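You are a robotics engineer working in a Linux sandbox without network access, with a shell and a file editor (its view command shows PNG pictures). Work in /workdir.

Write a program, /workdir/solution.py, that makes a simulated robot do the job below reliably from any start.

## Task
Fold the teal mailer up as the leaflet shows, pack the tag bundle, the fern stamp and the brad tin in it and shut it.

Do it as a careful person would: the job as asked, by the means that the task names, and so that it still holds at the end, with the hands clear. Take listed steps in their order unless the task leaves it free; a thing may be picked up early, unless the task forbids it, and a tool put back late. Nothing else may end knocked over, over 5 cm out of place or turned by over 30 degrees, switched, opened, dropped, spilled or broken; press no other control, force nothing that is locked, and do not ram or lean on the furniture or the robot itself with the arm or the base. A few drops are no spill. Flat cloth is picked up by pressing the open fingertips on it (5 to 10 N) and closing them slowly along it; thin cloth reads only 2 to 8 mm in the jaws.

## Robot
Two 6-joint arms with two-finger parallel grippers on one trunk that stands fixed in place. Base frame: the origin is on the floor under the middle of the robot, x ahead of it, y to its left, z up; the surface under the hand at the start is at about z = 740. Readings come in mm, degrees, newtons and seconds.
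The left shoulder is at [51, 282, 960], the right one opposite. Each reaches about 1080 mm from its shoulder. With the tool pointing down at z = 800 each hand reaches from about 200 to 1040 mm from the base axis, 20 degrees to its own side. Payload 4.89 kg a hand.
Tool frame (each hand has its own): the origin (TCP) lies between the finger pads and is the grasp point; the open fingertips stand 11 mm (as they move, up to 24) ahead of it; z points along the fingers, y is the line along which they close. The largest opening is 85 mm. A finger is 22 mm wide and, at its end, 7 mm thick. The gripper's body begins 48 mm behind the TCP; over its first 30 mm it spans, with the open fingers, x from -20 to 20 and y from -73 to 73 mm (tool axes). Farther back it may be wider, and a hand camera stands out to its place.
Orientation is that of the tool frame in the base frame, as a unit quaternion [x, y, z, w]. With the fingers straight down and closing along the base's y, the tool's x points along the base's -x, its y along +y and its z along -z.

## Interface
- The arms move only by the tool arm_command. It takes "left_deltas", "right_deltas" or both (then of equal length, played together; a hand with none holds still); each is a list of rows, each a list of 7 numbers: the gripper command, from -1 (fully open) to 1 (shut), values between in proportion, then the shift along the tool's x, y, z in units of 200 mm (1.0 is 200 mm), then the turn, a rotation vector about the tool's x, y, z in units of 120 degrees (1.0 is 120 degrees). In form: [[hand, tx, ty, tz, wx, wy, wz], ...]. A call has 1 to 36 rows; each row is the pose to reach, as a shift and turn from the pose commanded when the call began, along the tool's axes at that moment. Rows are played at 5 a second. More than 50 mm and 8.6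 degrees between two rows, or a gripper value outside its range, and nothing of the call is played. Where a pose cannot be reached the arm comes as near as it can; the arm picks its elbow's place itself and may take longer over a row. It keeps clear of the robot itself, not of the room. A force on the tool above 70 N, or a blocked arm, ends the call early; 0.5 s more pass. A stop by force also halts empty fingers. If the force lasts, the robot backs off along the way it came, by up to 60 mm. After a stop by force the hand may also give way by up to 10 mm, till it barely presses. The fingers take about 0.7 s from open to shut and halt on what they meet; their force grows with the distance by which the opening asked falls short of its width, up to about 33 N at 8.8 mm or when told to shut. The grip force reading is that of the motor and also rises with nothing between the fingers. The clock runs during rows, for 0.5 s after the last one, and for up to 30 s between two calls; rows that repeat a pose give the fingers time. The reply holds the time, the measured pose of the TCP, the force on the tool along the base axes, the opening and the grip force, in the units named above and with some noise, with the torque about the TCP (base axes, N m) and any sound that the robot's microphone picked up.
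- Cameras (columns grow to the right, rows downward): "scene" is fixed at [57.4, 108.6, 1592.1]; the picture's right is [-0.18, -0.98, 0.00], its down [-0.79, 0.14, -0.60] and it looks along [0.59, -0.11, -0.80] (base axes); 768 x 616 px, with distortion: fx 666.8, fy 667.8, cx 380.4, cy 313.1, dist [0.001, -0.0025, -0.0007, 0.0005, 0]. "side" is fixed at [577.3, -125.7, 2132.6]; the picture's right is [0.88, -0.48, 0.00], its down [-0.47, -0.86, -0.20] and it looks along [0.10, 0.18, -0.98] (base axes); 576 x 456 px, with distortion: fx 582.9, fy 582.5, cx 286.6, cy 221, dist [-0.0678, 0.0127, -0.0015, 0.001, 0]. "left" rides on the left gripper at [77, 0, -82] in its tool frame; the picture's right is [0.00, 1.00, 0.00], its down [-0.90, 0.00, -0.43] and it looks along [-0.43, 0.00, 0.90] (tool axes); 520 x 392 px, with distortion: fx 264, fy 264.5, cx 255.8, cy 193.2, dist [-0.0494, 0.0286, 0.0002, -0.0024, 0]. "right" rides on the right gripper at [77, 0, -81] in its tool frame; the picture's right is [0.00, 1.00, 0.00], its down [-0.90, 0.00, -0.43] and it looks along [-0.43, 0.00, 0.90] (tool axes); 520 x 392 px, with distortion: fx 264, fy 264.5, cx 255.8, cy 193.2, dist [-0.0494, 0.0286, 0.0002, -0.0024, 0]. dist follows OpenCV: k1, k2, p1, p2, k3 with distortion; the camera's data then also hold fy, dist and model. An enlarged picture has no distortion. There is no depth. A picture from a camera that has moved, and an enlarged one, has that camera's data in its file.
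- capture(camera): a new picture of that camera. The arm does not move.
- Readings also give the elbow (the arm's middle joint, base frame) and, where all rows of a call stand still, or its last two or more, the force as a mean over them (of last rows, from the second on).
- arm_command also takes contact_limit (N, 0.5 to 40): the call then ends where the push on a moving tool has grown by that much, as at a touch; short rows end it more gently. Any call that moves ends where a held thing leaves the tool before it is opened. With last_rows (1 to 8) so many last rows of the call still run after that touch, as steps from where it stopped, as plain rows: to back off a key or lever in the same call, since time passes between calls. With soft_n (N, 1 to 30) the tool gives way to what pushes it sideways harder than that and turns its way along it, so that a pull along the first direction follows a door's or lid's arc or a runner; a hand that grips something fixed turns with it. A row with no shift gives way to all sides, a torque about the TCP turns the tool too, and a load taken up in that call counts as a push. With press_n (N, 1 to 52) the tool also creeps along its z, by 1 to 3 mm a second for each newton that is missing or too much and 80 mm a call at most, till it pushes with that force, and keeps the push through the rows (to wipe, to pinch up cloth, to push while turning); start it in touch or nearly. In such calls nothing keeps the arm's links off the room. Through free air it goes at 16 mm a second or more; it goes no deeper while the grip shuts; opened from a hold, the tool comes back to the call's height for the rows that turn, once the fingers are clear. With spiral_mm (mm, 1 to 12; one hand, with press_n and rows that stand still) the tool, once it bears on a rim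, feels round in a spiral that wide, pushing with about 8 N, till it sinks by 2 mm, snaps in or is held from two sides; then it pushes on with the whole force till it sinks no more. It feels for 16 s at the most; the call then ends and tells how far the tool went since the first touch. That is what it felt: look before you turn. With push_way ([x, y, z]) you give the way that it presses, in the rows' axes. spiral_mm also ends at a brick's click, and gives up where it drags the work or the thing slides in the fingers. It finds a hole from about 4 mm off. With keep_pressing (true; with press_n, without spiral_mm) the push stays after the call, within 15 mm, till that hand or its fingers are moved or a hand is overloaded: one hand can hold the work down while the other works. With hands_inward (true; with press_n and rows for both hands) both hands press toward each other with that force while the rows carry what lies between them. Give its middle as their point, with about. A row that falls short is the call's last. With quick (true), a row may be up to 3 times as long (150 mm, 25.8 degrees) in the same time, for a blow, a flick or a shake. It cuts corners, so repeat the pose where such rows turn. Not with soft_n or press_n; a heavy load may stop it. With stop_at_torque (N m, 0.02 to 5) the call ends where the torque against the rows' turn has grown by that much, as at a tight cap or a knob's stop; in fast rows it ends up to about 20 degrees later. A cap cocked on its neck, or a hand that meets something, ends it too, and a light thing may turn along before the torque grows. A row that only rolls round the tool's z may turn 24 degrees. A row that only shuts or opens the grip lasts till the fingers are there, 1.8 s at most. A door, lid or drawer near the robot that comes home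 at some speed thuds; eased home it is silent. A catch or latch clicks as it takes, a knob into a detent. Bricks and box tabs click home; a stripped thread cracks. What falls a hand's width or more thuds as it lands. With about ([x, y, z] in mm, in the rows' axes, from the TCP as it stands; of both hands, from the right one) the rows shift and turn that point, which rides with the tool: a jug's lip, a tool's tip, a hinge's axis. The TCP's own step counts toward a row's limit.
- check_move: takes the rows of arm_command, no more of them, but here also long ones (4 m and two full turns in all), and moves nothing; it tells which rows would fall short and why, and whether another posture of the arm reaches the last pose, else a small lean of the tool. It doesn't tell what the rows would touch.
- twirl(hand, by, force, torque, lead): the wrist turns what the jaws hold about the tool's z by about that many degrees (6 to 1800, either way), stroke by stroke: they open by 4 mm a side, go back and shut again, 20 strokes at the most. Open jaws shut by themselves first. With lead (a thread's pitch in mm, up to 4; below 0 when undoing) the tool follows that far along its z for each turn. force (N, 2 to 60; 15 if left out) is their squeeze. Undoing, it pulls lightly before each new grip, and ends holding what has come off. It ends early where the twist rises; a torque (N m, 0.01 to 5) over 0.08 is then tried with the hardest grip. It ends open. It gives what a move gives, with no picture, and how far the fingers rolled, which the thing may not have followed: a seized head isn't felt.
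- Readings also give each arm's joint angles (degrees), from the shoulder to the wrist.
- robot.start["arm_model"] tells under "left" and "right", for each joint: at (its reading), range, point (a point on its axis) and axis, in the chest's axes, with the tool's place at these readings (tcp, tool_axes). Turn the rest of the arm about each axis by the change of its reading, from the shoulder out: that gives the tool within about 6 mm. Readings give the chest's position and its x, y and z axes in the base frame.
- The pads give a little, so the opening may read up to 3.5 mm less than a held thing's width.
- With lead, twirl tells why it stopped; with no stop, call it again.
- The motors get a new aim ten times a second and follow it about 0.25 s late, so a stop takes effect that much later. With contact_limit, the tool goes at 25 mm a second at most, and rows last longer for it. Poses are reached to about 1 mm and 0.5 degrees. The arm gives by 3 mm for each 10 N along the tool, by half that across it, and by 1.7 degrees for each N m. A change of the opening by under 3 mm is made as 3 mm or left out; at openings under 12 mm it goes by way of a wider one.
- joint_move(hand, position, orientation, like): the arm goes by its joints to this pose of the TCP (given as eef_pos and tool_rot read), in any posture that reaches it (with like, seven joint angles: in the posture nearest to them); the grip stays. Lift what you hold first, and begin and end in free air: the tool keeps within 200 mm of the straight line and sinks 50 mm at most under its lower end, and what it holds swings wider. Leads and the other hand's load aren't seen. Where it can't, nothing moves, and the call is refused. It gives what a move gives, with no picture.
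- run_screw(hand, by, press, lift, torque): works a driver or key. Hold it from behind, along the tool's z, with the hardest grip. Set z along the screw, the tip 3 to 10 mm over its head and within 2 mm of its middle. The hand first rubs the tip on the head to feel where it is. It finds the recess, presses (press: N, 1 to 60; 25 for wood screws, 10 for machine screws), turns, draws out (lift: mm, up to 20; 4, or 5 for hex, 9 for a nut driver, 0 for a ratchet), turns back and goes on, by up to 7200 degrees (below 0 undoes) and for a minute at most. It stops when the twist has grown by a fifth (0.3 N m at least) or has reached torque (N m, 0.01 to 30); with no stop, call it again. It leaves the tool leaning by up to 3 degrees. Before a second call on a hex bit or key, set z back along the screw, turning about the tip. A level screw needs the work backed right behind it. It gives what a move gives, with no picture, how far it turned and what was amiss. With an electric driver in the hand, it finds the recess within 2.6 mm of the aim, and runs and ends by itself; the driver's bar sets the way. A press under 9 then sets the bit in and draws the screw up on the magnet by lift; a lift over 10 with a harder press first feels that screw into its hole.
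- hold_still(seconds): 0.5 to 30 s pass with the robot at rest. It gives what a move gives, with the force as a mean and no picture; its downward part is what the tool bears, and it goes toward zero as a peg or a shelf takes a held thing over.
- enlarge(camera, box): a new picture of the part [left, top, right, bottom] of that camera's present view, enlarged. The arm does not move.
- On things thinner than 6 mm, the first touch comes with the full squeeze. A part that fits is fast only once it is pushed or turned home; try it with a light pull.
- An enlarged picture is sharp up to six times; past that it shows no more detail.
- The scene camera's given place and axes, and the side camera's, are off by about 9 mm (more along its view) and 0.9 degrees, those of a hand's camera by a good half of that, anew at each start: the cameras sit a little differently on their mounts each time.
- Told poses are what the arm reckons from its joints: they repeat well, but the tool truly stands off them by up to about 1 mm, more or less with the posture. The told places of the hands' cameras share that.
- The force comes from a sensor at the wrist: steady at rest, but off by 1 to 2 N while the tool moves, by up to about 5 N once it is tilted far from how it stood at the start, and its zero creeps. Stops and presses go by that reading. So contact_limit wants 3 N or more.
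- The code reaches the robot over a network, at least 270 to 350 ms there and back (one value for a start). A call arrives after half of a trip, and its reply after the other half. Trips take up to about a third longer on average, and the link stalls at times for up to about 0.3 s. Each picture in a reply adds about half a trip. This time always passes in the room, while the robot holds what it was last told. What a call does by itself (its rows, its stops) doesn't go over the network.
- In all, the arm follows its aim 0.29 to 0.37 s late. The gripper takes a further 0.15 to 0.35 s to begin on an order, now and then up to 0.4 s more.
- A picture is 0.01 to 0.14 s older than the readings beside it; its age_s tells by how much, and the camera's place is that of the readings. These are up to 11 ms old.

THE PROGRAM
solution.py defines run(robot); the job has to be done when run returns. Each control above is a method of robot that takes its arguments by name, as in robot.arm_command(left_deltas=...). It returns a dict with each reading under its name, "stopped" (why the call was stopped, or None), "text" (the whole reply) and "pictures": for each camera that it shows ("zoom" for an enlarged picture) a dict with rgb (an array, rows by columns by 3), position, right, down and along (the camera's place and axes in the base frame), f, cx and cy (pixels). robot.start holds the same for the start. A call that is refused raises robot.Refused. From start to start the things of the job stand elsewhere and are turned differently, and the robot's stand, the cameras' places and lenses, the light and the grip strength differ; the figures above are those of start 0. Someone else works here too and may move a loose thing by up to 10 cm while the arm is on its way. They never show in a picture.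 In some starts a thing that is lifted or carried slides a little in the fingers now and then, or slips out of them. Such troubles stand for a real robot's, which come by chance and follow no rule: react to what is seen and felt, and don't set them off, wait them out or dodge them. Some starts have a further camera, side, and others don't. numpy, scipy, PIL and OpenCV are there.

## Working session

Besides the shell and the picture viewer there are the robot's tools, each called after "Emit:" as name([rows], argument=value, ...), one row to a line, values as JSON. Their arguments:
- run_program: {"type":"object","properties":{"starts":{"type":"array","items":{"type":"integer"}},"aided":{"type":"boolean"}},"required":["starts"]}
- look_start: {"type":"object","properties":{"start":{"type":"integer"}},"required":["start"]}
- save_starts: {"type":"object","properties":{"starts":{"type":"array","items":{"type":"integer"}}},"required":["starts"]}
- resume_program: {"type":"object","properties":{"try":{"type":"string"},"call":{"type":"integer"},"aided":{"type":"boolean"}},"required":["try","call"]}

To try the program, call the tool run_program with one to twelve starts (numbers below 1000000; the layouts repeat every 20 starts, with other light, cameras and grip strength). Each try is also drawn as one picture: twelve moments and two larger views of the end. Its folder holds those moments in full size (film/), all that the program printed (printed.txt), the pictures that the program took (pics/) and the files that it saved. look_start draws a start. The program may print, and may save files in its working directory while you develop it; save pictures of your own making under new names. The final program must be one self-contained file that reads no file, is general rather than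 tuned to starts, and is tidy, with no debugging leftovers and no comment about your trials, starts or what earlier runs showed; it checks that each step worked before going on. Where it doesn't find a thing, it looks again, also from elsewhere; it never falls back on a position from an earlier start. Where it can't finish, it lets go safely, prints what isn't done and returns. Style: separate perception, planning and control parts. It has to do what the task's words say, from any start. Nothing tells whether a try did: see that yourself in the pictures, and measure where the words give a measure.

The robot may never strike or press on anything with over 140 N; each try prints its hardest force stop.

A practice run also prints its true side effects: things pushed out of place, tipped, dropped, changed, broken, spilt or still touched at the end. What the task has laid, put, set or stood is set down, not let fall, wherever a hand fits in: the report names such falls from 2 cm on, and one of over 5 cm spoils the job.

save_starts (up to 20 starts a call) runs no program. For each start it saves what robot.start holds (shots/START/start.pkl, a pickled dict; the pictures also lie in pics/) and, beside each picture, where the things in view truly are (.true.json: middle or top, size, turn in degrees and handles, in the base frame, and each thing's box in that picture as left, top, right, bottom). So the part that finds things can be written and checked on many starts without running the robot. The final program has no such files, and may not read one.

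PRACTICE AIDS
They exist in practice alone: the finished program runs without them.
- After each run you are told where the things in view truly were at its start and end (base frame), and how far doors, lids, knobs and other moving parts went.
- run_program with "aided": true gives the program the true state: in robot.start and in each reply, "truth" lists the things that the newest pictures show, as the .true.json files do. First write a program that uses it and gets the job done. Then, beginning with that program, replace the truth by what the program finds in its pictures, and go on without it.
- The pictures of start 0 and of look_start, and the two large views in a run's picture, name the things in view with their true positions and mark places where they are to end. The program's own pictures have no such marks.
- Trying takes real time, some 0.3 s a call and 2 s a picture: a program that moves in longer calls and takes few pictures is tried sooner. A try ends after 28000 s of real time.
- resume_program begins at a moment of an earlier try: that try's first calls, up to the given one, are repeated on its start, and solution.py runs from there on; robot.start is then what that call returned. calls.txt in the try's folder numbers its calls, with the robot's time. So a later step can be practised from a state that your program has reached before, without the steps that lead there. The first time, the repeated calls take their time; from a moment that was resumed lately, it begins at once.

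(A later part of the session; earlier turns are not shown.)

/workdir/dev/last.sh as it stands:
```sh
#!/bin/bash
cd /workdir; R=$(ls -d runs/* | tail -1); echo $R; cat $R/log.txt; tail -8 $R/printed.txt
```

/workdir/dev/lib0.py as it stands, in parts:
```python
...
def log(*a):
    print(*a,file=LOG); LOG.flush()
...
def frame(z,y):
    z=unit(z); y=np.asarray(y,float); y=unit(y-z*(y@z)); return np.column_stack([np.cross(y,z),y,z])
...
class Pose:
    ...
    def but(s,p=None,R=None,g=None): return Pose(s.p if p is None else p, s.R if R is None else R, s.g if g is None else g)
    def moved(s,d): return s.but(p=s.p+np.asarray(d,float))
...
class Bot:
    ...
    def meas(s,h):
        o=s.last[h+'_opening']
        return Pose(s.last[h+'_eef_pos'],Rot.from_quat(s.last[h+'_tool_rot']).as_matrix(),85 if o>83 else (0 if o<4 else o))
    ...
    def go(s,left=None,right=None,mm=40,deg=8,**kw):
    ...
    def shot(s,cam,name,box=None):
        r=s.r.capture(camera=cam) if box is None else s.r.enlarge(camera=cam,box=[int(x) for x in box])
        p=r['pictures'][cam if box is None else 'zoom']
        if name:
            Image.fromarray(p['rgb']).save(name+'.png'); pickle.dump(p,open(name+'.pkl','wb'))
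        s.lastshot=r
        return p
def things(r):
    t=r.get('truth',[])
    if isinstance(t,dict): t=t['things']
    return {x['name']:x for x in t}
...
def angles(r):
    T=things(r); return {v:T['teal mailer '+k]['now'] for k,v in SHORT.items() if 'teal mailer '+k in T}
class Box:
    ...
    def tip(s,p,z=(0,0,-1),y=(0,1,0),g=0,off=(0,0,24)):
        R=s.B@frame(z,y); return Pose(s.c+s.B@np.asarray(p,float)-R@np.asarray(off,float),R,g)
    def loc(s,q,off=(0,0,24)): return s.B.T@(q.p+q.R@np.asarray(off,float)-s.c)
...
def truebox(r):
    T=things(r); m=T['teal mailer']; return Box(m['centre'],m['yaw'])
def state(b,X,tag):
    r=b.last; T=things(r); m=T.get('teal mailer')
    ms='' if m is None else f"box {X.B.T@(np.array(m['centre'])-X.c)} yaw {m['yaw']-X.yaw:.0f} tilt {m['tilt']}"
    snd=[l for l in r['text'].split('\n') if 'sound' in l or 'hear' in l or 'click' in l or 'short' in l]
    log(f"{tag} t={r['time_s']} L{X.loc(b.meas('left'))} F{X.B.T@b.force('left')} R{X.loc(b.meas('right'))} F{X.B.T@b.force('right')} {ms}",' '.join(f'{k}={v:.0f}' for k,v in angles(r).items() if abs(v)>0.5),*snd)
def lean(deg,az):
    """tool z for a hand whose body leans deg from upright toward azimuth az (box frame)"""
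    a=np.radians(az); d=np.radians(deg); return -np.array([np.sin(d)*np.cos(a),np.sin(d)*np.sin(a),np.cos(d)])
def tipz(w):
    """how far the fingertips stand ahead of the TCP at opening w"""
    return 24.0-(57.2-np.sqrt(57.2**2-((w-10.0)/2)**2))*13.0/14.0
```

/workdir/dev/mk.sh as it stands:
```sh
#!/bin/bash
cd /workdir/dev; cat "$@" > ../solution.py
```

```bash
cd /workdir; python3 -c "
import pickle,numpy as np
np.set_printoptions(precision=3,suppress=True,linewidth=200)
for n in (0,15):
    s=pickle.load(open(f'shots/{n}/start.pkl','rb'))
    print([k for k in s])
    for h in ('left','right'):
        m=s['arm_model'][h]; print(h,{k:v for k,v in m.items() if k!='joints'})
        for j in m.get('joints',[]): print('  ',j)
    print(s['chest position'],s['chest axes'])
for n in range(20):
    s=pickle.load(open(f'shots/{n}/start.pkl','rb'))
    print(n,s['chest position'],s['left_joint angles'],s['right_joint angles'],s['left_eef_pos'],s['right_eef_pos'],s['arm_model']['left']['joints'][0]['point'] if 'joints' in s['arm_model']['left'] else '')
"
```

```text
['stopped', 'text', 'time_s', 'left_eef_pos', 'left_tool_rot', 'left_contact_force', 'left_moment', 'left_opening', 'left_grasp_force', 'left_joint angles', 'left_elbow', 'right_eef_pos', 'right_tool_rot', 'right_contact_force', 'right_moment', 'right_opening', 'right_grasp_force', 'right_joint angles', 'right_elbow', 'chest position', 'chest axes', 'pictures', 'arm_model']
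left {'at': [3.64, 6.54, 0.0, 107.45, 114.01, 89.98, 3.64], 'range': [[-170.0, 170.0], [-95.0, 112.0], [0.0, 0.0], [2.0, 164.0], [-66.0, 273.0], [-170.0, 170.0], [-175.0, 175.0]], 'point': [[60.0, 420.0, 0.0], [51.2, 282.3, 0.0], [51.2, 282.3, 0.0], [107.9, 409.9, 422.2], [465.3, 387.2, 262.8], [457.2, 260.5, 262.8], [557.0, 254.1, 162.8]], 'axis': [[0.0, 0.0, -1.0], [0.0635, 0.998, 0.0], [0.0, 0.0, 0.0], [0.0635, 0.998, 0.0], [-0.0635, -0.998, 0.0], [0.998, -0.0635, 0.0002], [-0.0002, 0.0004, 1.0]], 'slides': [False, False, False, False, False, False, False], 'tcp': [557.1, 254.0, 20.8], 'tool_axes': [[-1.0, 0.0, -0.0002], [0.0, 1.0, -0.0004], [0.0002, -0.0004, -1.0]]}
right {'at': [11.12, 21.76, 0.0, 83.52, 105.29, 90.06, 11.03], 'range': [[-170.0, 170.0], [-95.0, 112.0], [0.0, 0.0], [2.0, 164.0], [-66.0, 273.0], [-170.0, 170.0], [-175.0, 175.0]], 'point': [[60.0, -420.0, 0.0], [33.4, -284.6, 0.0], [33.4, -284.6, 0.0], [213.2, -382.7, 394.7], [584.3, -309.8, 291.4], [559.8, -185.2, 291.4], [657.9, -166.0, 191.4]], 'axis': [[0.0, 0.0, 1.0], [-0.1929, 0.9812, 0.0], [0.0, 0.0, 0.0], [-0.1929, 0.9812, 0.0], [0.1929, -0.9812, 0.0], [-0.9812, -0.1929, 0.0], [0.0002, -0.001, -1.0]], 'slides': [False, False, False, False, False, False, False], 'tcp': [658.0, -166.2, 49.4], 'tool_axes': [[-1.0, -0.0016, -0.0002], [-0.0016, 1.0, -0.001], [0.0002, -0.001, -1.0]]}
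[0.2, -0.2, 960.0] [[1.0, 0.0, 0.0], [0.0, 1.0, 0.0], [0.0, 0.0, 1.0]]
['stopped', 'text', 'time_s', 'left_eef_pos', 'left_tool_rot', 'left_contact_force', 'left_moment', 'left_opening', 'left_grasp_force', 'left_joint angles', 'left_elbow', 'right_eef_pos', 'right_tool_rot', 'right_contact_force', 'right_moment', 'right_opening', 'right_grasp_force', 'right_joint angles', 'right_elbow', 'chest position', 'chest axes', 'pictures', 'arm_model']
left {'at': [7.09, 0.28, 0.0, 109.09, 109.37, 89.98, 7.11], 'range': [[-170.0, 170.0], [-95.0, 112.0], [0.0, 0.0], [2.0, 164.0], [-66.0, 273.0], [-170.0, 170.0], [-175.0, 175.0]], 'point': [[60.0, 420.0, 0.0], [43.0, 283.1, 0.0], [43.0, 283.1, 0.0], [61.2, 412.8, 425.0], [428.2, 367.1, 295.0], [412.5, 241.1, 295.0], [511.7, 228.7, 195.0]], 'axis': [[0.0, 0.0, -1.0], [0.1235, 0.9923, 0.0], [0.0, 0.0, 0.0], [0.1235, 0.9923, 0.0], [-0.1235, -0.9923, 0.0], [0.9923, -0.1235, 0.0], [0.0, 0.0003, 1.0]], 'slides': [False, False, False, False, False, False, False], 'tcp': [511.7, 228.7, 53.0], 'tool_axes': [[-1.0, -0.0003, 0.0], [-0.0003, 1.0, -0.0003], [0.0, -0.0003, -1.0]]}
right {'at': [6.59, 13.96, 0.0, 87.13, 100.91, 90.09, 6.13], 'range': [[-170.0, 170.0], [-95.0, 112.0], [0.0, 0.0], [2.0, 164.0], [-66.0, 273.0], [-170.0, 170.0], [-175.0, 175.0]], 'point': [[60.0, -420.0, 0.0], [44.2, -282.9, 0.0], [44.2, -282.9, 0.0], [161.0, -401.3, 412.4], [543.2, -357.2, 337.1], [528.6, -231.0, 337.1], [627.7, -219.7, 236.7]], 'axis': [[0.0, 0.0, 1.0], [-0.1147, 0.9934, 0.0], [0.0, 0.0, 0.0], [-0.1147, 0.9934, 0.0], [0.1147, -0.9934, 0.0], [-0.9934, -0.1147, 0.0032], [-0.003, -0.0019, -1.0]], 'slides': [False, False, False, False, False, False, False], 'tcp': [627.2, -220.0, 94.7], 'tool_axes': [[-1.0, -0.0079, 0.003], [-0.0079, 1.0, -0.0019], [-0.003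, -0.0019, -1.0]]}
[0.1, 0.0, 960.1] [[1.0, 0.0, 0.0], [0.0, 1.0, 0.0], [0.0, 0.0, 1.0]]
0 [0.2, -0.2, 960.0] [3.6, 6.5, 0.0, 107.5, 114.0, 90.0, 3.6] [11.1, 21.8, 0.0, 83.5, 105.3, 90.1, 11.0] [557.2, 254.1, 980.8] [657.9, -166.1, 1009.4] 
1 [-0.1, -0.0, 959.9] [-7.0, 10.6, 0.0, 88.1, 98.8, 90.0, -7.0] [2.8, 21.2, 0.0, 83.5, 104.7, 89.9, 2.8] [637.9, 355.6, 1076.0] [685.7, -255.1, 1015.2] 
2 [0.0, -0.0, 960.0] [-0.4, 9.4, 0.0, 90.7, 100.1, 90.0, -0.3] [11.4, 3.3, 0.0, 101.4, 104.8, 90.0, 11.4] [616.2, 289.5, 1068.7] [527.8, -189.6, 1042.9] 
3 [-0.0, 0.0, 959.9] [-2.6, 4.2, 0.0, 102.4, 106.6, 90.1, -2.6] [1.6, 2.5, 0.0, 103.7, 106.3, 90.0, 1.6] [572.5, 309.4, 1030.1] [551.0, -272.2, 1032.6] 
4 [0.0, 0.0, 960.1] [34.3, 29.3, 0.0, 73.6, 102.9, 90.0, 34.3] [-35.7, -9.8, 0.0, 122.6, 112.8, 90.0, -35.7] [554.8, -79.2, 1000.8] [454.3, -537.9, 984.9] 
5 [-0.1, 0.0, 960.0] [-1.1, 3.9, 0.0, 105.3, 109.2, 90.0, -1.1] [6.1, 8.0, 0.0, 91.8, 99.7, 90.0, 6.2] [561.3, 295.7, 1013.1] [587.7, -228.6, 1072.8] 
6 [0.1, -0.1, 959.9] [7.8, -1.0, 0.0, 102.2, 101.3, 90.0, 7.9] [-6.9, 7.3, 0.0, 95.4, 102.6, 90.0, -6.9] [514.7, 221.8, 1066.8] [608.6, -351.2, 1054.0] 
7 [-0.0, -0.1, 960.0] [30.0, 24.5, 0.0, 80.7, 105.2, 90.0, 30.0] [-31.9, -23.4, 0.0, 131.0, 107.6, 90.0, -31.9] [560.1, -22.7, 1002.1] [390.1, -467.2, 989.5] 
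8 [0.0, 0.0, 960.1] [-0.2, 20.2, 0.0, 81.2, 101.4, 90.0, -0.3] [4.9, 9.5, 0.0, 100.4, 109.9, 90.0, 4.9] [691.7, 288.5, 1039.3] [585.1, -239.9, 1003.6] 
9 [-0.1, -0.2, 960.0] [-13.4, 11.9, 0.0, 86.2, 98.1, 90.0, -13.5] [6.4, 3.9, 0.0, 97.0, 100.9, 90.0, 6.4] [651.2, 423.4, 1078.4] [556.1, -230.0, 1068.3] 
10 [0.1, 0.0, 960.0] [9.8, 3.2, 0.0, 106.7, 109.9, 90.0, 9.9] [-2.4, 15.9, 0.0, 85.7, 101.6, 90.0, -2.5] [522.2, 203.6, 1009.3] [665.4, -311.6, 1047.8] 
11 [0.0, -0.1, 959.9] [-10.3, 11.5, 0.0, 90.5, 102.0, 90.0, -10.3] [13.0, 6.8, 0.0, 104.2, 111.0, 90.0, 12.9] [643.3, 390.2, 1053.0] [532.9, -173.4, 999.5] 
12 [-0.0, -0.0, 959.9] [-0.2, 2.7, 0.0, 106.2, 108.9, 90.0, -0.2] [13.1, 12.2, 0.0, 85.7, 97.9, 90.0, 13.1] [551.2, 287.7, 1015.2] [592.6, -158.5, 1080.1] 
13 [0.2, 0.1, 959.9] [12.9, 4.1, 0.0, 96.5, 100.6, 90.0, 13.0] [3.3, 15.6, 0.0, 90.8, 106.3, 90.0, 3.3] [533.0, 174.1, 1069.8] [641.5, -252.3, 1016.9] 
14 [0.0, 0.0, 960.2] [-5.1, 13.3, 0.0, 84.8, 98.0, 90.0, -5.0] [0.4, 26.0, 0.0, 83.1, 109.0, 90.0, 0.4] [655.3, 338.6, 1076.1] [716.0, -281.7, 971.7] 
15 [0.1, 0.0, 960.1] [7.1, 0.3, 0.0, 109.1, 109.4, 90.0, 7.1] [6.6, 14.0, 0.0, 87.1, 100.9, 90.1, 6.1] [511.6, 228.6, 1013.0] [627.3, -220.1, 1054.9] 
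16 [-0.1, -0.1, 960.0] [9.4, 0.4, 0.0, 99.9, 100.3, 90.0, 9.4] [2.9, 10.1, 0.0, 97.6, 107.7, 90.1, 2.9] [520.4, 208.2, 1073.1] [600.3, -259.3, 1016.9] 
17 [0.2, -0.0, 960.3] [2.0, 12.5, 0.0, 99.3, 111.9, 89.9, 2.0] [8.6, -0.2, 0.0, 101.2, 101.0, 90.0, 8.6] [610.6, 266.4, 987.3] [517.5, -215.1, 1068.0] 
18 [0.1, -0.0, 960.0] [3.8, 9.6, 0.0, 95.8, 105.4, 90.0, 3.8] [9.6, 13.4, 0.0, 89.3, 102.6, 90.0, 9.5] [598.5, 249.7, 1032.9] [610.3, -191.2, 1045.6] 
19 [0.2, -0.1, 960.0] [2.3, 8.4, 0.0, 100.2, 108.7, 90.0, 2.2] [10.1, 8.4, 0.0, 91.6, 100.0, 90.0, 10.1] [587.9, 265.0, 1013.5] [576.4, -192.2, 1070.8] 
```

View /workdir/runs/019_start0/film.png

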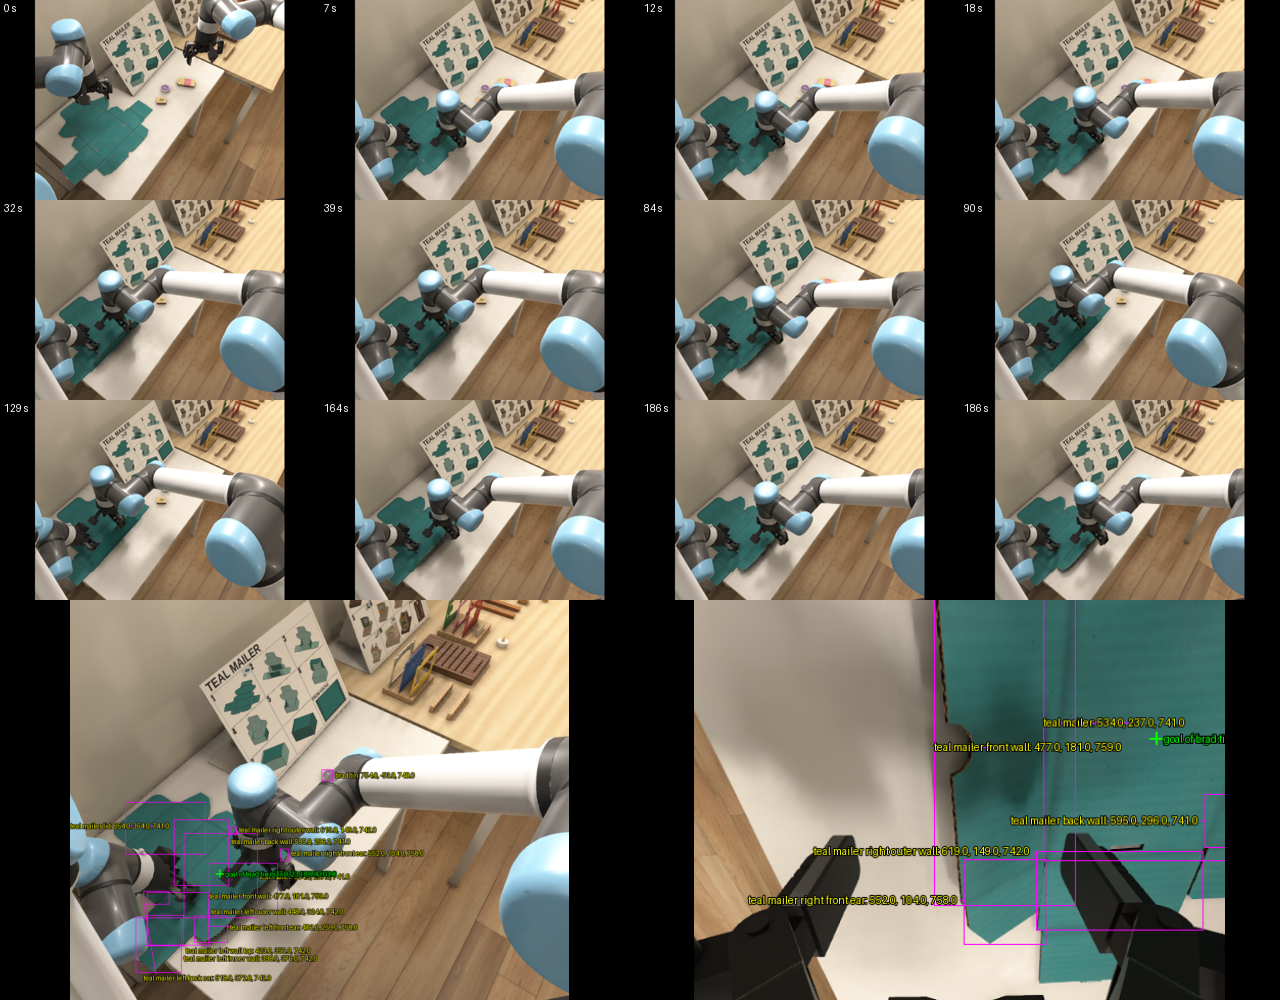

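```bash
cd /workdir; cat > dev/kin0.py <<'EOF'
MIRROR=np.diag([1.,-1,1]); UP=np.array([0,0,1.])
QLO=np.array([-170,-95,2,-66,-170,-175.]); QHI=np.array([170,112,164,273,170,175.])
def ik(h,p,R):
    if h=='left': p=MIRROR@p; R=MIRROR@R@MIRROR
    z=R[:,2]; W=p-242*z-np.array([60,-420,960.]); rho=np.hypot(W[0],W[1])
    if rho<140: return None
    q1=np.arctan2(W[1],W[0])-np.arcsin(134/rho); e=np.array([np.cos(q1),np.sin(q1),0]); n=np.array([-e[1],e[0],0])
    q5=np.arccos(np.clip(z@n,-1,1)); phi=np.arctan2(-z@e,-z[2]); d=e*np.cos(phi)-UP*np.sin(phi)
    a,c=(W-100*d)@e,(W-100*d)[2]; c3=(a*a+c*c-425**2-392**2)/(2*425*392)
    if abs(c3)>1: return None
    q3=np.arccos(c3); q2=np.arctan2(a,c)-np.arctan2(392*np.sin(q3),425+392*c3)
    q6=np.arctan2(np.cross(-d,R[:,0])@z,-d@R[:,0])
    return np.degrees([q1,q2,q3,q2+q3-phi,q5,q6])
def fk(h,q):
    q1,q2,q3,q4,q5,q6=np.radians(q); e=np.array([np.cos(q1),np.sin(q1),0]); n=np.array([-e[1],e[0],0]); B=np.array([60,-420,960.])
    E=B+425*(np.sin(q2)*e+np.cos(q2)*UP); W1=E+392*(np.sin(q2+q3)*e+np.cos(q2+q3)*UP); phi=q2+q3-q4
    d=e*np.cos(phi)-UP*np.sin(phi); m=-(UP*np.cos(phi)+e*np.sin(phi)); z=n*np.cos(q5)+m*np.sin(q5)
    W2=W1+134*n; W=W2+100*d; x=-d*np.cos(q6)+np.cross(z,-d)*np.sin(q6); R=np.column_stack([x,np.cross(z,x),z]); p=W+242*z
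    caps=[(B+138*n,E+138*n,58,6),(E+150*n,E,58,3),(E+7*n,W1+7*n,42,8),(W1-15*n,W2,42,4),(W2-20*d,W,42,4),(W-20*z,W+100*z,42,4)]
    S=np.vstack([np.column_stack([np.linspace(a,b,k),np.full(k,r)]) for a,b,r,k in caps])
    if h=='left': p=MIRROR@p; R=MIRROR@R@MIRROR; S[:,1]*=-1
    return p,R,S
def handspheres(w):
    t=tipz(w); k=w/85; L=[]
    for s in (1,-1):
        L+=[(0,s*(w/2+5),t-8,11),(0,s*(w/2+6),t-26,12),(0,s*(w/2+20),t-48,16),(0,s*(42+21*k),-45-12*k,17),(0,s*(55+8*k),-65-20*k,17),(0,s*22,-75,24)]
    L+=[(0,0,-120,42),(78,0,-97,25),(52,0,-114,13),(-44,0,-104,25)]
    return np.array(L,float)
def spheres(h,q):
    j=ik(h,q.p,q.R)
    if j is None: return None,None
    H=handspheres(q.g); H[:,:3]=H[:,:3]@q.R.T+q.p
    return j,np.vstack([fk(h,j)[2],H])
def gap(A,B):
    return (np.linalg.norm(A[:,None,:3]-B[None,:,:3],axis=2)-A[:,None,3]-B[None,:,3]).min()
def transit(h,a,b,lift=0):
    """joint-space path from pose a to pose b"""
    qa,qb=ik(h,a.p,a.R),ik(h,b.p,b.R); n=int(np.ceil(np.abs(qb-qa).max()/5))+1
    return [Pose(*fk(h,qa+(qb-qa)*t)[:2],b.g) for t in np.linspace(0,1,n+1)[1:]]
EOF
cat > tmp/t.py <<'EOF'
import os; os.chdir('/workdir/tmp')
exec(open('/workdir/dev/lib0.py').read()); exec(open('/workdir/dev/kin0.py').read())
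for n in (0,4,15):
    s=pickle.load(open(f'/workdir/shots/{n}/start.pkl','rb'))
    for h in ('left','right'):
        p=np.array(s[h+'_eef_pos']); R=Rot.from_quat(s[h+'_tool_rot']).as_matrix(); q=ik(h,p,R); print(q,s[h+'_joint angles'],fk(h,q)[0]-p,abs(fk(h,q)[1]-R).max())
print(ik('left',np.array([515.6, 310.8, 763.2]),Rot.from_quat([0.404, 0.888, -0.093, 0.2]).as_matrix()),[-15.7, 25.3, 0.0, 142.0, 178.7, 67.0, -62.3])
EOF
python3 tmp/t.py
```

```text
[  3.6   6.6 107.4 114.   90.    3.6] [3.6, 6.5, 0.0, 107.5, 114.0, 90.0, 3.6] [ 0. -0. -0.] 6.110881701342914e-17
[ 11.1  21.8  83.5 105.2  90.1  11. ] [11.1, 21.8, 0.0, 83.5, 105.3, 90.1, 11.0] [-0.  0. -0.] 2.220446049250313e-16
[ 34.3  29.3  73.7 103.   90.   34.3] [34.3, 29.3, 0.0, 73.6, 102.9, 90.0, 34.3] [-0.  0.  0.] 1.1102230246251565e-16
[-35.6  -9.8 122.6 112.8  90.  -35.8] [-35.7, -9.8, 0.0, 122.6, 112.8, 90.0, -35.7] [0. 0. 0.] 1.1102230246251565e-16
[  7.1   0.3 109.1 109.4  90.    7.1] [7.1, 0.3, 0.0, 109.1, 109.4, 90.0, 7.1] [ 0. -0.  0.] 1.1102230246251565e-16
[  6.6  14.   87.1 100.8  90.1   6.1] [6.6, 14.0, 0.0, 87.1, 100.9, 90.1, 6.1] [ 0. -0. -0.] 1.951563910473908e-16
[-15.7  25.2 142.1 178.7  67.  -62.3] [-15.7, 25.3, 0.0, 142.0, 178.7, 67.0, -62.3]
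```

```bash
cd /workdir; cat > dev/steps0.py <<'EOF'
def lim(j): return min((j-QLO).min(),(QHI-j).min(),j[4]-12,168-j[4]) if j is not None else -99
def score(h,path,other=None):
    s=60; prev=None
    for q in path:
        j,S=spheres(h,q)
        if j is None or (prev is not None and abs(j[5]-prev[5])>150): return -99
        s=min(s,lim(j)*3); prev=j
        if other is not None: s=min(s,min(gap(S,o) for o in other))
    return s
def oth(h): return 'left' if h=='right' else 'right'
def travel(b,h,q,X,z=170):
    c=b.cmd[h]; up=lambda p:p.moved([0,0,max(0,X.c[2]+z-p.p[2])])
    b.go(**{h:[up(c)]}); b.go(**{h:transit(h,b.cmd[h],up(q))+[q]},mm=45)
def park(b,h):
    s=1 if h=='left' else -1
    c=b.cmd[h]; b.go(**{h:[c.moved([0,0,max(0,1000-c.p[2])])]})
    b.go(**{h:transit(h,b.cmd[h],Pose([480,s*420,1080],frame([0,0,-1],[0,1,0]),85))},mm=45)
def holdpose(X,u,v,az,l,sign,z,w=60):
    a=np.radians(az); return X.tip([u,v,z],lean(l,az),sign*np.array([-np.sin(a),np.cos(a),0]),w,(0,0,tipz(w)))
def press(b,h,n=28):
    c=b.cmd[h]; b.go(**{h:[c]*6},press_n=n,keep_pressing=True,push_way=[float(x) for x in c.R.T@[0,0,-1]])
def release(b,h,d=30):
    c=b.cmd[h]; b.go(**{h:[c.moved([0,0,6]),c.moved([0,0,d])]}); b.cmd[h]=b.meas(h).but(g=c.g)
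def hold(b,X,h,spots,work):
    wh=oth(h); best=None
    W=[[spheres(wh,q)[1] for q in p] if score(wh,p)>5 else None for p in work]
    for i,w in enumerate(W):
        if w is None: continue
        for (u,v,az,l) in spots:
            for sg in (1,-1):
                s=min(score(h,[holdpose(X,u,v,az,l,sg,3)],w),score(wh,work[i]))
                if best is None or s>best[0]+1: best=(s,i,(u,v,az,l,sg))
    log('hold',h,best)
    travel(b,h,holdpose(X,*best[2],3+11*np.sin(np.radians(best[2][3]))+3),X); press(b,h)
    return best[1]
def pick(b,h,paths):
    o=[spheres(oth(h),b.cmd[oth(h)])[1]]; s=[score(h,p,o) for p in paths]; log('pick',h,np.array(s)); return int(np.argmax(s))
class Flap:
    def __init__(s,X,h,o,L,sign=1):
        s.X=X; s.h=np.array([h[0],h[1],0.]); s.o=np.array([o[0],o[1],0.]); s.L=L; s.sign=sign
        s.az=np.degrees(np.arctan2(s.o[1],s.o[0]))
    def pose(s,r,z,l=3.5,g=85,finger=1):
        return s.X.tip(s.h+s.o*r+[0,0,z],lean(l,s.az),-s.o*s.sign,g,(0,-finger*s.sign*g/2,tipz(g)))
    def where(s,q):
        p=s.X.loc(q,(0,-s.sign*42.5,11))-s.h; return np.array([p@s.o,p[2]])
    def force(s,f):
        f=s.X.B.T@f; return np.array([f@s.o,f[2]])
    def push(s,a,l=25,d=12):
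        t=np.radians(a); L=np.radians(l); e=np.array([np.cos(t),np.sin(t)]); n=np.array([np.sin(t),-np.cos(t)])*1.5+[0,1.5]
        p=s.L*e+n-d*np.array([np.sin(L),np.cos(L)]) if a<90-l else (s.L-d)*e+n
        return s.pose(p[0],max(p[1],4.5),l)
    def sweep(s,a1): return [s.push(a) for a in np.arange(15,a1,5)]+[s.push(a1)]
    def plan(s,a1): return [s.pose(s.L+7,0),s.pose(s.L*.7,s.L*.7)]+s.sweep(a1)[::4]+[s.push(a1)]
def st(b,X,tag):
    r=b.last; m=things(r).get('teal mailer')
    ms='' if m is None else f"box {X.B.T@(np.array(m['centre'])-X.c)} {m['yaw']-X.yaw:.0f} {m['tilt']}"
    snd=[l for l in r['text'].split('\n') if 'sound' in l or 'hear' in l or 'click' in l or 'short' in l]
    log(f"{tag} #{b.n} t={r['time_s']} L{X.B.T@b.force('left')} R{X.B.T@b.force('right')} {ms}",' '.join(f'{k}={v:.0f}' for k,v in angles(r).items() if abs(v)>0.5),*snd)
def edge_lift(b,h,F,push=8,top=42,soft=90):
    L=F.L; X=F.X
    b.go(**{h:[F.pose(L+7,6)]*2}); f0=F.force(b.force(h))
    z=-3.
    b.go(**{h:[F.pose(L+7,1),F.pose(L+7,z),F.pose(L+7,z)]}); 
    zt=F.where(b.meas(h))[1]; f=F.force(b.force(h))-f0
    z+=(f[1]-4.5)/2.5
    r=L-push/4
    b.go(**{h:[F.pose(L+7,z),F.pose(L+4,z),F.pose(L+1,z),F.pose(L-1,z),F.pose(r,z),F.pose(r,z),F.pose(r,zt-.5),F.pose(r,zt-.5)]})
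    tr=f'zt={zt:.1f}'
    for i in range(4):
        f=F.force(b.force(h))-f0; tr+=f' in{r:.1f}{f}'
        if f[0]>push-1.5: break
        r-=min(3,(push-f[0])/2.5); b.go(**{h:[F.pose(r,z),F.pose(r,z),F.pose(r,zt-.5),F.pose(r,zt-.5)]})
    t0=0; ok=True
    for a in (4,9,16,24,33,42):
        if a>top: break
        t=np.radians(a)
        b.go(**{h:[F.pose(r*np.cos(x),zt+r*np.sin(x)) for x in np.linspace(t0,t,3)]}); t0=t
        f=F.force(b.force(h))-f0; fr=f[0]*np.cos(t)+f[1]*np.sin(t)
        tr+=f' {a}:{r:.1f}{f}'
        if f[0]<1.0: ok=False; break
        if a<soft: r-=np.clip((push-fr)/3,-1,2)
    log(tr); st(b,X,'lifted')
    hh=r*np.sin(t0); b.go(**{h:[F.pose(L+10,hh),F.pose(L+12,6,25)]})
    return ok
def crease(b,h,F,a1,dwell=0,push=8):
    travel(b,h,F.pose(F.L+7,10),F.X)
    for i in range(3):
        if edge_lift(b,h,F,push): break
    st(b,F.X,' rest')
    b.go(**{h:F.sweep(a1)}); st(b,F.X,' over')
    if dwell: b.last=b.r.hold_still(seconds=dwell); b.n+=1; st(b,F.X,' dwelt')
    b.go(**{h:[F.push(a) for a in np.arange(a1,65,-8)]+[F.pose(F.L*.6+8,F.L+15,25)]}); st(b,F.X,' free')
def earpath(X,su,sign,wend=20):
    """front ear on side su: the rear finger sweeps it in and the jaws squeeze it to the wall"""
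    def P(a,w,r=34,z=22):
        t=np.radians(a); e=np.array([su*np.cos(t),np.sin(t)]); n=np.array([su*np.sin(t),-np.cos(t)])
        c=np.array([su*85,-51.5-2])+r*e+n*(1.5+11*abs(n[0])+6.3*abs(n[1]))
        return X.tip([c[0],c[1]-6.3,z],(0,0,-1),(0,sign,0),w,(0,sign*w/2,tipz(w)))
    ps=[P(a,60) for a in range(-45,121,10)]
    u=X.loc(ps[-1],(0,0,0))[0]
    def S(w,v): return X.tip([u,v,22],(0,0,-1),(0,sign,0),w,(0,-sign*w/2,tipz(w)))
    return ps,S
def front_ear(b,X,h,su):
    i=pick(b,h,[earpath(X,su,s)[0][::3] for s in (1,-1)]); ps,S=earpath(X,su,(1,-1)[i])
    travel(b,h,ps[0],X); b.go(**{h:ps}); st(b,X,'ear swept'); b.shot('scene',f'ear{su}')
    v0=X.loc(ps[-1],(0,-(1,-1)[i]*30,0))[1]
    for w in (34,24,18,14):
        b.go(**{h:[S(w,-55)]*3},mm=5); st(b,X,f' squeeze {w} {b.last[h+"_opening"]}')
    b.go(**{h:[S(60,-60)]*3}); b.go(**{h:[S(60,-60).moved([0,0,70])]}); st(b,X,' ear free')
EOF
cat > dev/e12.py <<'EOF'
def run(robot):
    b=Bot(robot); X=truebox(robot.start); b.shot('side',None); b.n+=1
    Fs=[Flap(X,(45,-51.5),(0,-1),67,s) for s in (1,-1)]
    i=hold(b,X,'left',[(u,36,az,l) for u in (-50,-40) for az in (90,110,130) for l in (25,35)],[f.plan(146) for f in Fs])
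    st(b,X,'held')
    crease(b,'right',Fs[i],146,25)
    front_ear(b,X,'right',1)
    Fs=[Flap(X,(85,80),(1,0),47,s) for s in (1,-1)]
    i=pick(b,'right',[f.plan(168) for f in Fs])
    crease(b,'right',Fs[i],168)
    b.shot('scene','a'); b.shot('side','b')
EOF
dev/mk.sh lib0.py kin0.py steps0.py e12.py
```

```text
(no output)
```

Emit:
run_program(starts=[0], aided=true)

```text
start 0: the program ran to its end; ended at 170 s after 64 calls; force stops 0; side effects: swap box is still touched; swap box back is still touched; picture: runs/020_start0/film.png
truly, at the start (base frame, mm): teal mailer middle [528.0, 232.0, 741.0], turned -49.0 degrees; tag bundle middle [777.0, -167.0, 748.0], turned -110.0 degrees; teal mailer inside top [531.0, 234.0, 743.0], turned -49.0 degrees; fern stamp middle [681.0, -19.0, 748.0], turned -99.0 degrees; brad tin middle [754.0, -53.0, 748.0], turned -142.0 degrees; teal mailer back wall middle [592.0, 287.0, 741.0], turned to -0.0 degrees (shut 90.0, open 0.0); teal mailer right back ear middle [661.0, 205.0, 741.0], turned to 0.0 degrees (shut 90.0, open 0.0); teal mailer left back ear middle [521.0, 368.0, 741.0], turned to 0.0 degrees (shut 90.0, open 0.0); teal mailer front wall middle [464.0, 177.0, 741.0], turned to 0.0 degrees (shut 90.0, open 0.0); teal mailer right outer wall middle [607.0, 139.0, 741.0], turned to -0.0 degrees (shut 90.0, open 0.0); teal mailer left outer wall middle [448.0, 324.0, 741.0], turned to -0.0 degrees (shut 90.0, open 0.0); teal mailer lid middle [656.0, 342.0, 741.0], turned to -0.0 degrees (shut 90.0, open 0.0); teal mailer right front ear middle [534.0, 96.0, 741.0], turned to -0.0 degrees (shut 90.0, open 0.0); teal mailer right wall top middle [631.0, 111.0, 741.0], turned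 to -0.0 degrees (shut 90.0, open 0.0); teal mailer left front ear middle [394.0, 259.0, 741.0], turned to -0.0 degrees (shut 90.0, open 0.0); teal mailer right lid wing middle [721.0, 264.0, 741.0], turned to 0.0 degrees (shut 90.0, open 0.0)
truly, at the end (base frame, mm): teal mailer middle [538.0, 237.0, 741.0], turned -44.0 degrees; tag bundle middle [777.0, -167.0, 748.0], turned -110.0 degrees; teal mailer inside top [541.0, 240.0, 743.0], turned -44.0 degrees; fern stamp middle [681.0, -19.0, 748.0], turned -99.0 degrees; brad tin middle [754.0, -53.0, 748.0], turned -142.0 degrees; teal mailer left back ear middle [518.0, 372.0, 742.0], turned to 1.3 degrees (shut 90.0, open 0.0); teal mailer back wall middle [597.0, 299.0, 741.0], turned to 0.0 degrees (shut 90.0, open 0.0); teal mailer left outer wall middle [450.0, 321.0, 742.0], turned to 0.1 degrees (shut 90.0, open 0.0); teal mailer right back ear middle [674.0, 223.0, 742.0], turned to 0.0 degrees (shut 90.0, open 0.0); teal mailer left front ear middle [422.0, 271.0, 773.0], turned to -1.0 degrees (shut 90.0, open 0.0); teal mailer left wall top middle [423.0, 347.0, 742.0], turned to -0.0 degrees (shut 90.0, open 0.0); teal mailer front wall middle [500.0, 197.0, 774.0], turned to 82.6 degrees (shut 90.0, open 0.0); teal mailer right outer wall middle [626.0, 153.0, 742.0], turned to -0.0 degrees (shut 90.0, open 0.0); teal mailer right wall top middle [653.0, 127.0, 742.0], turned to 0.5 degrees (shut 90.0, open 0.0); teal mailer right front ear middle [577.0, 122.0, 773.0], turned to -0.3 degrees (shut 90.0, open 0.0); teal mailer left lid wing middle [581.0, 429.0, 742.0], turned to 1.2 degrees (shut 90.0, open 0.0)
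truly, parts that move: teal mailer back wall turns from 90 (shut) to 0 (open) degrees: -0 at the start, -0 to 0.1 on the way, 0 at the end; teal mailer right back ear turns from 90 (shut) to 0 (open) degrees: 0 at the start, 0 to 0.5 on the way, 0 at the end; teal mailer left back ear turns from 90 (shut) to 0 (open) degrees: 0 at the start, 0 to 1.4 on the way, 1.3 at the end; teal mailer front wall turns from 90 (shut) to 0 (open) degrees: 0 at the start, 0 to 138.8 on the way, 82.6 at the end; teal mailer right outer wall turns from 90 (shut) to 0 (open) degrees: -0 at the start, -0.1 to 0.6 on the way, -0 at the end; teal mailer left outer wall turns from 90 (shut) to 0 (open) degrees: -0 at the start, -0 to 0.9 on the way, 0.1 at the end; teal mailer lid turns from 90 (shut) to 0 (open) degrees: -0 at the start, -0 to 0.1 on the way, 0 at the end; teal mailer right front ear turns from 90 (shut) to 0 (open) degrees: -0 at the start, -7.9 to 0.4 on the way, -0.3 at the end
```

```bash
cd /workdir; dev/last.sh
```

```text
runs/020_start0
hold left (np.float64(57.73873226417318), 1, (-50, 36, 130, 35, -1))
held #4 t=11.1 L[ 0.2 -4.4 29.3] R[ 0.2 -0.4 -0.1] box [0. 0. 1.] 0 0 
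zt=-0.7 in65.0[3.9 0.3] in63.4[8.6 1.9] 4:63.4[ 5.  -1.5] 9:62.3[ 7.  -1.5] 16:61.9[ 8.  -2.3] 24:61.6[ 8.9 -1.2] 33:61.4[9.4 0.1] 42:61.4[8.2 1.2]
lifted #16 t=35.1 L[-0.5  0.3 27.1] R[ 2.8 -7.7  1.4] box [0.6 2.2 1. ] 0 0 F=39
 rest #17 t=36.9 L[-0.9  0.1 27.5] R[-0.9  0.9 -1.2] box [0.6 2.2 1. ] 0 0 F=14
 over #18 t=43.5 L[-0.6 -0.  27.6] R[-1.1 -3.3  3.9] box [-0.2  2.8  1. ] 0 0 F=138 eLF=-6 eRF=-6
 dwelt #19 t=69.4 L[-0.9  0.  27.1] R[-1.3 -2.3  3.4] box [-0.2  2.8  1. ] 0 0 F=139 eLF=-8 eRF=-8
 free #20 t=72.7 L[-1.1  0.6 26.7] R[-0.7  1.3 -1.4] box [-0.2  2.8  1. ] 0 0 F=83 eLF=-1 eRF=-1
pick right [60 60]
ear swept #24 t=88.5 L[-1.7 -0.8 26.6] R[ 1.6 -2.2  1.7] box [0.5 3.6 1. ] 1 0 F=131 eLF=-1 eLB=1 oL=1 tR=1 wL=1
 squeeze 34 35.6 #25 t=91.3 L[-1.4 -0.5 27. ] R[ 0.3 -3.3  0.8] box [0.5 3.6 1. ] 1 0 F=133 eLF=-1 eLB=1 oL=1 tR=1 wL=1
 squeeze 24 24.4 #26 t=93.2 L[-1.3 -0.2 26.9] R[ 0.3 -2.2  2. ] box [0.5 3.6 1. ] 1 0 F=128 eLF=-1 eLB=1 oL=1 tR=1 wL=1
 squeeze 18 18.4 #27 t=94.7 L[-1.5 -0.5 26.7] R[-0.6 -2.1  1.6] box [0.5 3.6 1. ] 1 0 F=125 eLF=-1 eLB=1 oL=1 tR=1 wL=1
 squeeze 14 14.0 #28 t=96.3 L[-1.8 -0.6 26.7] R[ 0.9 -1.9  1.6] box [0.5 3.6 1. ] 1 0 F=122 eLF=-1 eLB=1 oL=1 tR=1 wL=1
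 ear free #30 t=99.8 L[-0.5 -2.5 27.1] R[ 0.   0.  -0.2] box [ 2.8 10.8  1. ] 5 0 F=83 eLF=-1 eLB=1 wL=1
pick right [-14.5 -14.5]
zt=1.4 in45.0[-0.2  1. ] in42.0[0.1 2.4] in39.0[1.6 2.8] in36.4[1.6 3. ] 4:33.9[-0.2  0. ]
lifted #40 t=121.8 L[-0.9 -2.3 27.1] R[0. 0. 0.] box [ 2.8 10.8  1. ] 5 0 F=83 eLF=-1 eLB=1
zt=1.1 in45.0[1.1 2.6] in42.2[2. 4.] in39.8[0.7 4.3] in36.9[2.2 4.4] 4:34.6[0.3 0.4]
lifted #49 t=138.5 L[-2.8 -1.  27.9] R[ 0.3 -0.4  0. ] box [ 2.8 10.8  1. ] 5 0 F=83 eLF=-1 eLB=1
zt=1.1 in45.0[1.9 3.5] in42.5[1.5 2.5] in39.9[2.  2.5] in37.5[2.6 3.6] 4:35.4[0.3 0.2]
lifted #58 t=155.0 L[-0.6 -2.7 28.2] R[0.1 0.1 0.3] box [ 2.8 10.8  1. ] 5 0 F=83 eLF=-1 eLB=1
 rest #59 t=156.8 L[-1.7 -2.2 27.8] R[0.2 0.4 0.2] box [ 2.8 10.8  1. ] 5 0 F=83 eLF=-1 eLB=1
 over #60 t=165.0 L[ 1.2  0.9 29.7] R[ 4.5 -5.1 19. ] box [ 2.8 10.8  1. ] 5 0 F=83 eLF=-1 eLB=1 wL=1
 free #61 t=168.8 L[-1.9  0.1 28.4] R[ 0.3 -0.4  0.5] box [ 2.8 10.8  1. ] 5 0 F=83 eLF=-1 eLB=1 wL=1
```

```bash
cd /workdir; python3 - <<'EOF'
s=open('dev/steps0.py').read()
s=s[:s.index('def earpath')]
s=s.replace("return s.pose(p[0],max(p[1],4.5),l)","return s.pose(p[0],max(p[1],4.5),l,30)").replace("F.pose(L+12,6,25)]","F.pose(L+12,6,25,30)]").replace("F.pose(F.L*.6+8,F.L+15,25)","F.pose(F.L*.6+8,F.L+15,25,30)")
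s+='''
def earpose(X,su,sign,a,w,th=84,r=36,s=30):
    """fork on the front ear of side su: wall at th, ear at a, tips s above the wall's hinge"""
    t=np.radians(th); up=np.array([0,-np.cos(t),np.sin(t)]); n=np.array([0,np.sin(t),np.cos(t)])
    a=np.radians(a); e=np.array([su,0,0])*np.cos(a)+n*np.sin(a)
    return X.tip(np.array([su*85,-51.5,1.5])+up*s+e*r,-up,sign*np.cross(up,e),w,(0,0,tipz(w)))
def front_ear(b,X,h,su,a1=150,dwell=15):
    i=pick(b,h,[[earpose(X,su,s,a,7) for a in range(0,151,25)] for s in (1,-1)]); P=lambda a,w,**k:earpose(X,su,(1,-1)[i],a,w,**k)
    travel(b,h,P(0,40,s=80),X); b.go(**{h:[P(0,40)]}); b.go(**{h:[P(0,6)]*4}); st(b,X,f'fork {b.last[h+"_opening"]}')
    a0=0
    for a in (30,60,90,120,135,a1):
        b.go(**{h:[P(x,6) for x in np.linspace(a0,a,5)]}); a0=a; st(b,X,f' ear {a} {b.last[h+"_opening"]}')
    if dwell: b.last=b.r.hold_still(seconds=dwell); b.n+=1; st(b,X,' dwelt')
    b.go(**{h:[P(x,6) for x in np.linspace(a1,88,9)]}); b.go(**{h:[P(88,30)]*2+[P(88,30,s=90)]}); st(b,X,' ear free')
'''
open('dev/steps0.py','w').write(s)
EOF
cat > dev/e13.py <<'EOF'
def run(robot):
    b=Bot(robot,{'right':85}); X=truebox(robot.start); b.n=20
    front_ear(b,X,'right',1)
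    release(b,'left')
    X=truebox(b.last)
    Fs=[Flap(X,(85,80),(1,0),47,s) for s in (1,-1)]
    i=hold(b,X,'left',[(u,v,az,l) for u in (-50,-30,-10) for v in (20,60) for az in (150,180,210) for l in (25,35)],[f.plan(168) for f in Fs])
    crease(b,'right',Fs[i],168)
    b.shot('scene','a'); b.shot('side','b')
EOF
dev/mk.sh lib0.py kin0.py steps0.py e13.py; sed -n 18,22p runs/020_start0/calls.txt
```

```text
18 43.5 s arm_command
19 69.4 s hold_still
20 72.7 s arm_command
21 74.1 s arm_command
22 82.3 s arm_command
```

Emit:
resume_program(try="020_start0", call=20, aided=true)

```text
start 0: the program ran to its end; ended at 167 s after 35 calls; force stops 0; side effects: swap box is still touched; swap box back is still touched; picture: runs/021_start0/film.png
truly, at the start (base frame, mm): teal mailer middle [528.0, 232.0, 741.0], turned -49.0 degrees; tag bundle middle [777.0, -167.0, 748.0], turned -110.0 degrees; teal mailer inside top [531.0, 234.0, 743.0], turned -49.0 degrees; fern stamp middle [681.0, -19.0, 748.0], turned -99.0 degrees; brad tin middle [754.0, -53.0, 748.0], turned -142.0 degrees; teal mailer back wall middle [592.0, 287.0, 741.0], turned to -0.0 degrees (shut 90.0, open 0.0); teal mailer right back ear middle [661.0, 205.0, 741.0], turned to 0.0 degrees (shut 90.0, open 0.0); teal mailer left back ear middle [521.0, 368.0, 741.0], turned to 0.0 degrees (shut 90.0, open 0.0); teal mailer front wall middle [464.0, 177.0, 741.0], turned to 0.0 degrees (shut 90.0, open 0.0); teal mailer right outer wall middle [607.0, 139.0, 741.0], turned to -0.0 degrees (shut 90.0, open 0.0); teal mailer left outer wall middle [448.0, 324.0, 741.0], turned to -0.0 degrees (shut 90.0, open 0.0); teal mailer lid middle [656.0, 342.0, 741.0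], turned to -0.0 degrees (shut 90.0, open 0.0); teal mailer right front ear middle [534.0, 96.0, 741.0], turned to -0.0 degrees (shut 90.0, open 0.0); teal mailer right wall top middle [631.0, 111.0, 741.0], turned to -0.0 degrees (shut 90.0, open 0.0); teal mailer left front ear middle [394.0, 259.0, 741.0], turned to -0.0 degrees (shut 90.0, open 0.0); teal mailer right lid wing middle [721.0, 264.0, 741.0], turned to 0.0 degrees (shut 90.0, open 0.0)
truly, at the end (base frame, mm): teal mailer middle [530.0, 234.0, 741.0], turned -49.0 degrees; tag bundle middle [777.0, -167.0, 748.0], turned -110.0 degrees; teal mailer inside top [533.0, 236.0, 743.0], turned -49.0 degrees; fern stamp middle [681.0, -19.0, 748.0], turned -99.0 degrees; brad tin middle [754.0, -53.0, 748.0], turned -142.0 degrees; teal mailer left back ear middle [521.0, 370.0, 742.0], turned to 0.1 degrees (shut 90.0, open 0.0); teal mailer back wall middle [594.0, 290.0, 741.0], turned to 0.0 degrees (shut 90.0, open 0.0); teal mailer right back ear middle [649.0, 225.0, 764.0], turned to 87.7 degrees (shut 90.0, open 0.0); teal mailer left outer wall middle [449.0, 325.0, 742.0], turned to 0.1 degrees (shut 90.0, open 0.0); teal mailer left lid wing middle [589.0, 421.0, 742.0], turned to 0.1 degrees (shut 90.0, open 0.0); teal mailer left wall top middle [425.0, 353.0, 742.0], turned to -0.0 degrees (shut 90.0, open 0.0); teal mailer right outer wall middle [610.0, 142.0, 742.0], turned to 0.0 degrees (shut 90.0, open 0.0); teal mailer lid middle [656.0, 345.0, 741.0], turned to 0.0 degrees (shut 90.0, open 0.0); teal mailer right wall top middle [635.0, 115.0, 742.0], turned to -0.0 degrees (shut 90.0, open 0.0); teal mailer right lid wing middle [723.0, 269.0, 742.0], turned to 0.0 degrees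 (shut 90.0, open 0.0); teal mailer left front ear middle [415.0, 276.0, 773.0], turned to -0.9 degrees (shut 90.0, open 0.0)
truly, parts that move: teal mailer back wall turns from 90 (shut) to 0 (open) degrees: -0 at the start, -0 to -0 on the way, 0 at the end; teal mailer right back ear turns from 90 (shut) to 0 (open) degrees: 0 at the start, 0 to 166.4 on the way, 87.7 at the end; teal mailer left back ear turns from 90 (shut) to 0 (open) degrees: 0 at the start, 0 to 0.1 on the way, 0.1 at the end; teal mailer front wall turns from 90 (shut) to 0 (open) degrees: 0 at the start, 0 to 138.8 on the way, 78.1 at the end; teal mailer right outer wall turns from 90 (shut) to 0 (open) degrees: -0 at the start, -0 to -0 on the way, 0 at the end; teal mailer left outer wall turns from 90 (shut) to 0 (open) degrees: -0 at the start, -0 to 0.1 on the way, 0.1 at the end; teal mailer lid turns from 90 (shut) to 0 (open) degrees: -0 at the start, -0 to -0 on the way, 0 at the end; teal mailer right front ear turns from 90 (shut) to 0 (open) degrees: -0 at the start, -7.9 to 143.6 on the way, 85.3 at the end
```

```bash
cd /workdir; dev/last.sh
```

```text
runs/021_start0
pick right [ 60 -99]
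fork 6.8 #25 t=87.6 L[-1.  -0.5 27.5] R[-0.   0.4 -0.5] box [0. 0. 1.] 0 0 F=83 eLF=-1 eRF=-1
 ear 30 6.8 #26 t=89.5 L[-0.9 -0.6 27.3] R[-0.1 -1.2 -1.2] box [0. 0. 1.] 0 0 F=85 eLF=-1 eRF=26
 ear 60 6.8 #27 t=91.5 L[-1.6 -0.  27.3] R[ 1.  -0.4 -0.4] box [0. 0. 1.] 0 0 F=85 eLF=-1 eRF=57
 ear 90 6.8 #28 t=93.5 L[-1.8  0.2 27.2] R[1.  0.5 0.1] box [0. 0. 1.] 0 0 F=85 eLF=-1 eRF=87
 ear 120 6.8 #29 t=95.5 L[-1.2 -0.3 27.3] R[ 0.8  0.5 -0.1] box [0. 0. 1.] 0 0 F=84 eLF=-1 eRF=117
 ear 135 6.8 #30 t=97.4 L[-1.  -0.6 27.5] R[ 0.9  0.3 -0.2] box [0. 0. 1.] 0 0 F=81 eLF=-1 eRF=131
 ear 150 6.8 #31 t=99.4 L[-1.1 -0.2 27.3] R[-0.9  1.4  0. ] box [0. 0. 1.] 0 0 F=78 eLF=-1 eRF=144
 dwelt #32 t=115.3 L[-1.2 -0.4 27.5] R[-0.9  1.1  0.3] box [0. 0. 1.] 0 0 F=78 eLF=-1 eRF=143
 ear free #34 t=120.3 L[-1.7 -0.7 27.6] R[-0.5  0.  -0.5] box [0. 0. 1.] 0 0 F=78 eLF=-1 eRF=85
hold left (np.float64(59.981832573231614), 0, (-50, 60, 180, 35, -1))
zt=-0.8 in45.0[3.9 0.5] in43.3[7.  0.2] 4:43.3[ 7.  -0.2] 9:43.0[ 6.4 -0.1] 16:42.4[7.4 0.3] 24:42.2[7.2 1.3] 33:41.9[7.6 3.2] 42:41.9[6.8 3.9]
lifted #50 t=152.8 L[ 0.  -1.5 28.3] R[ 6.6 -1.5  4.1] box [0. 0. 1.] 0 0 eRF=85 eRB=41
 rest #51 t=154.6 L[ 1.6 -1.  28.8] R[ 0.2 -0.1  0.3] box [0. 0. 1.] 0 0 eRB=16
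 over #52 t=162.0 L[ 0.9 -1.7 28.7] R[ 0.1 -0.3  1.8] box [0. 0. 1.] 0 0 eLF=-1 eRF=85 eRB=166
 free #53 t=165.7 L[ 0.6 -1.6 28.3] R[0.1 0.  0.2] box [0. 0. 1.] 0 0 eLF=-1 eRB=88
```

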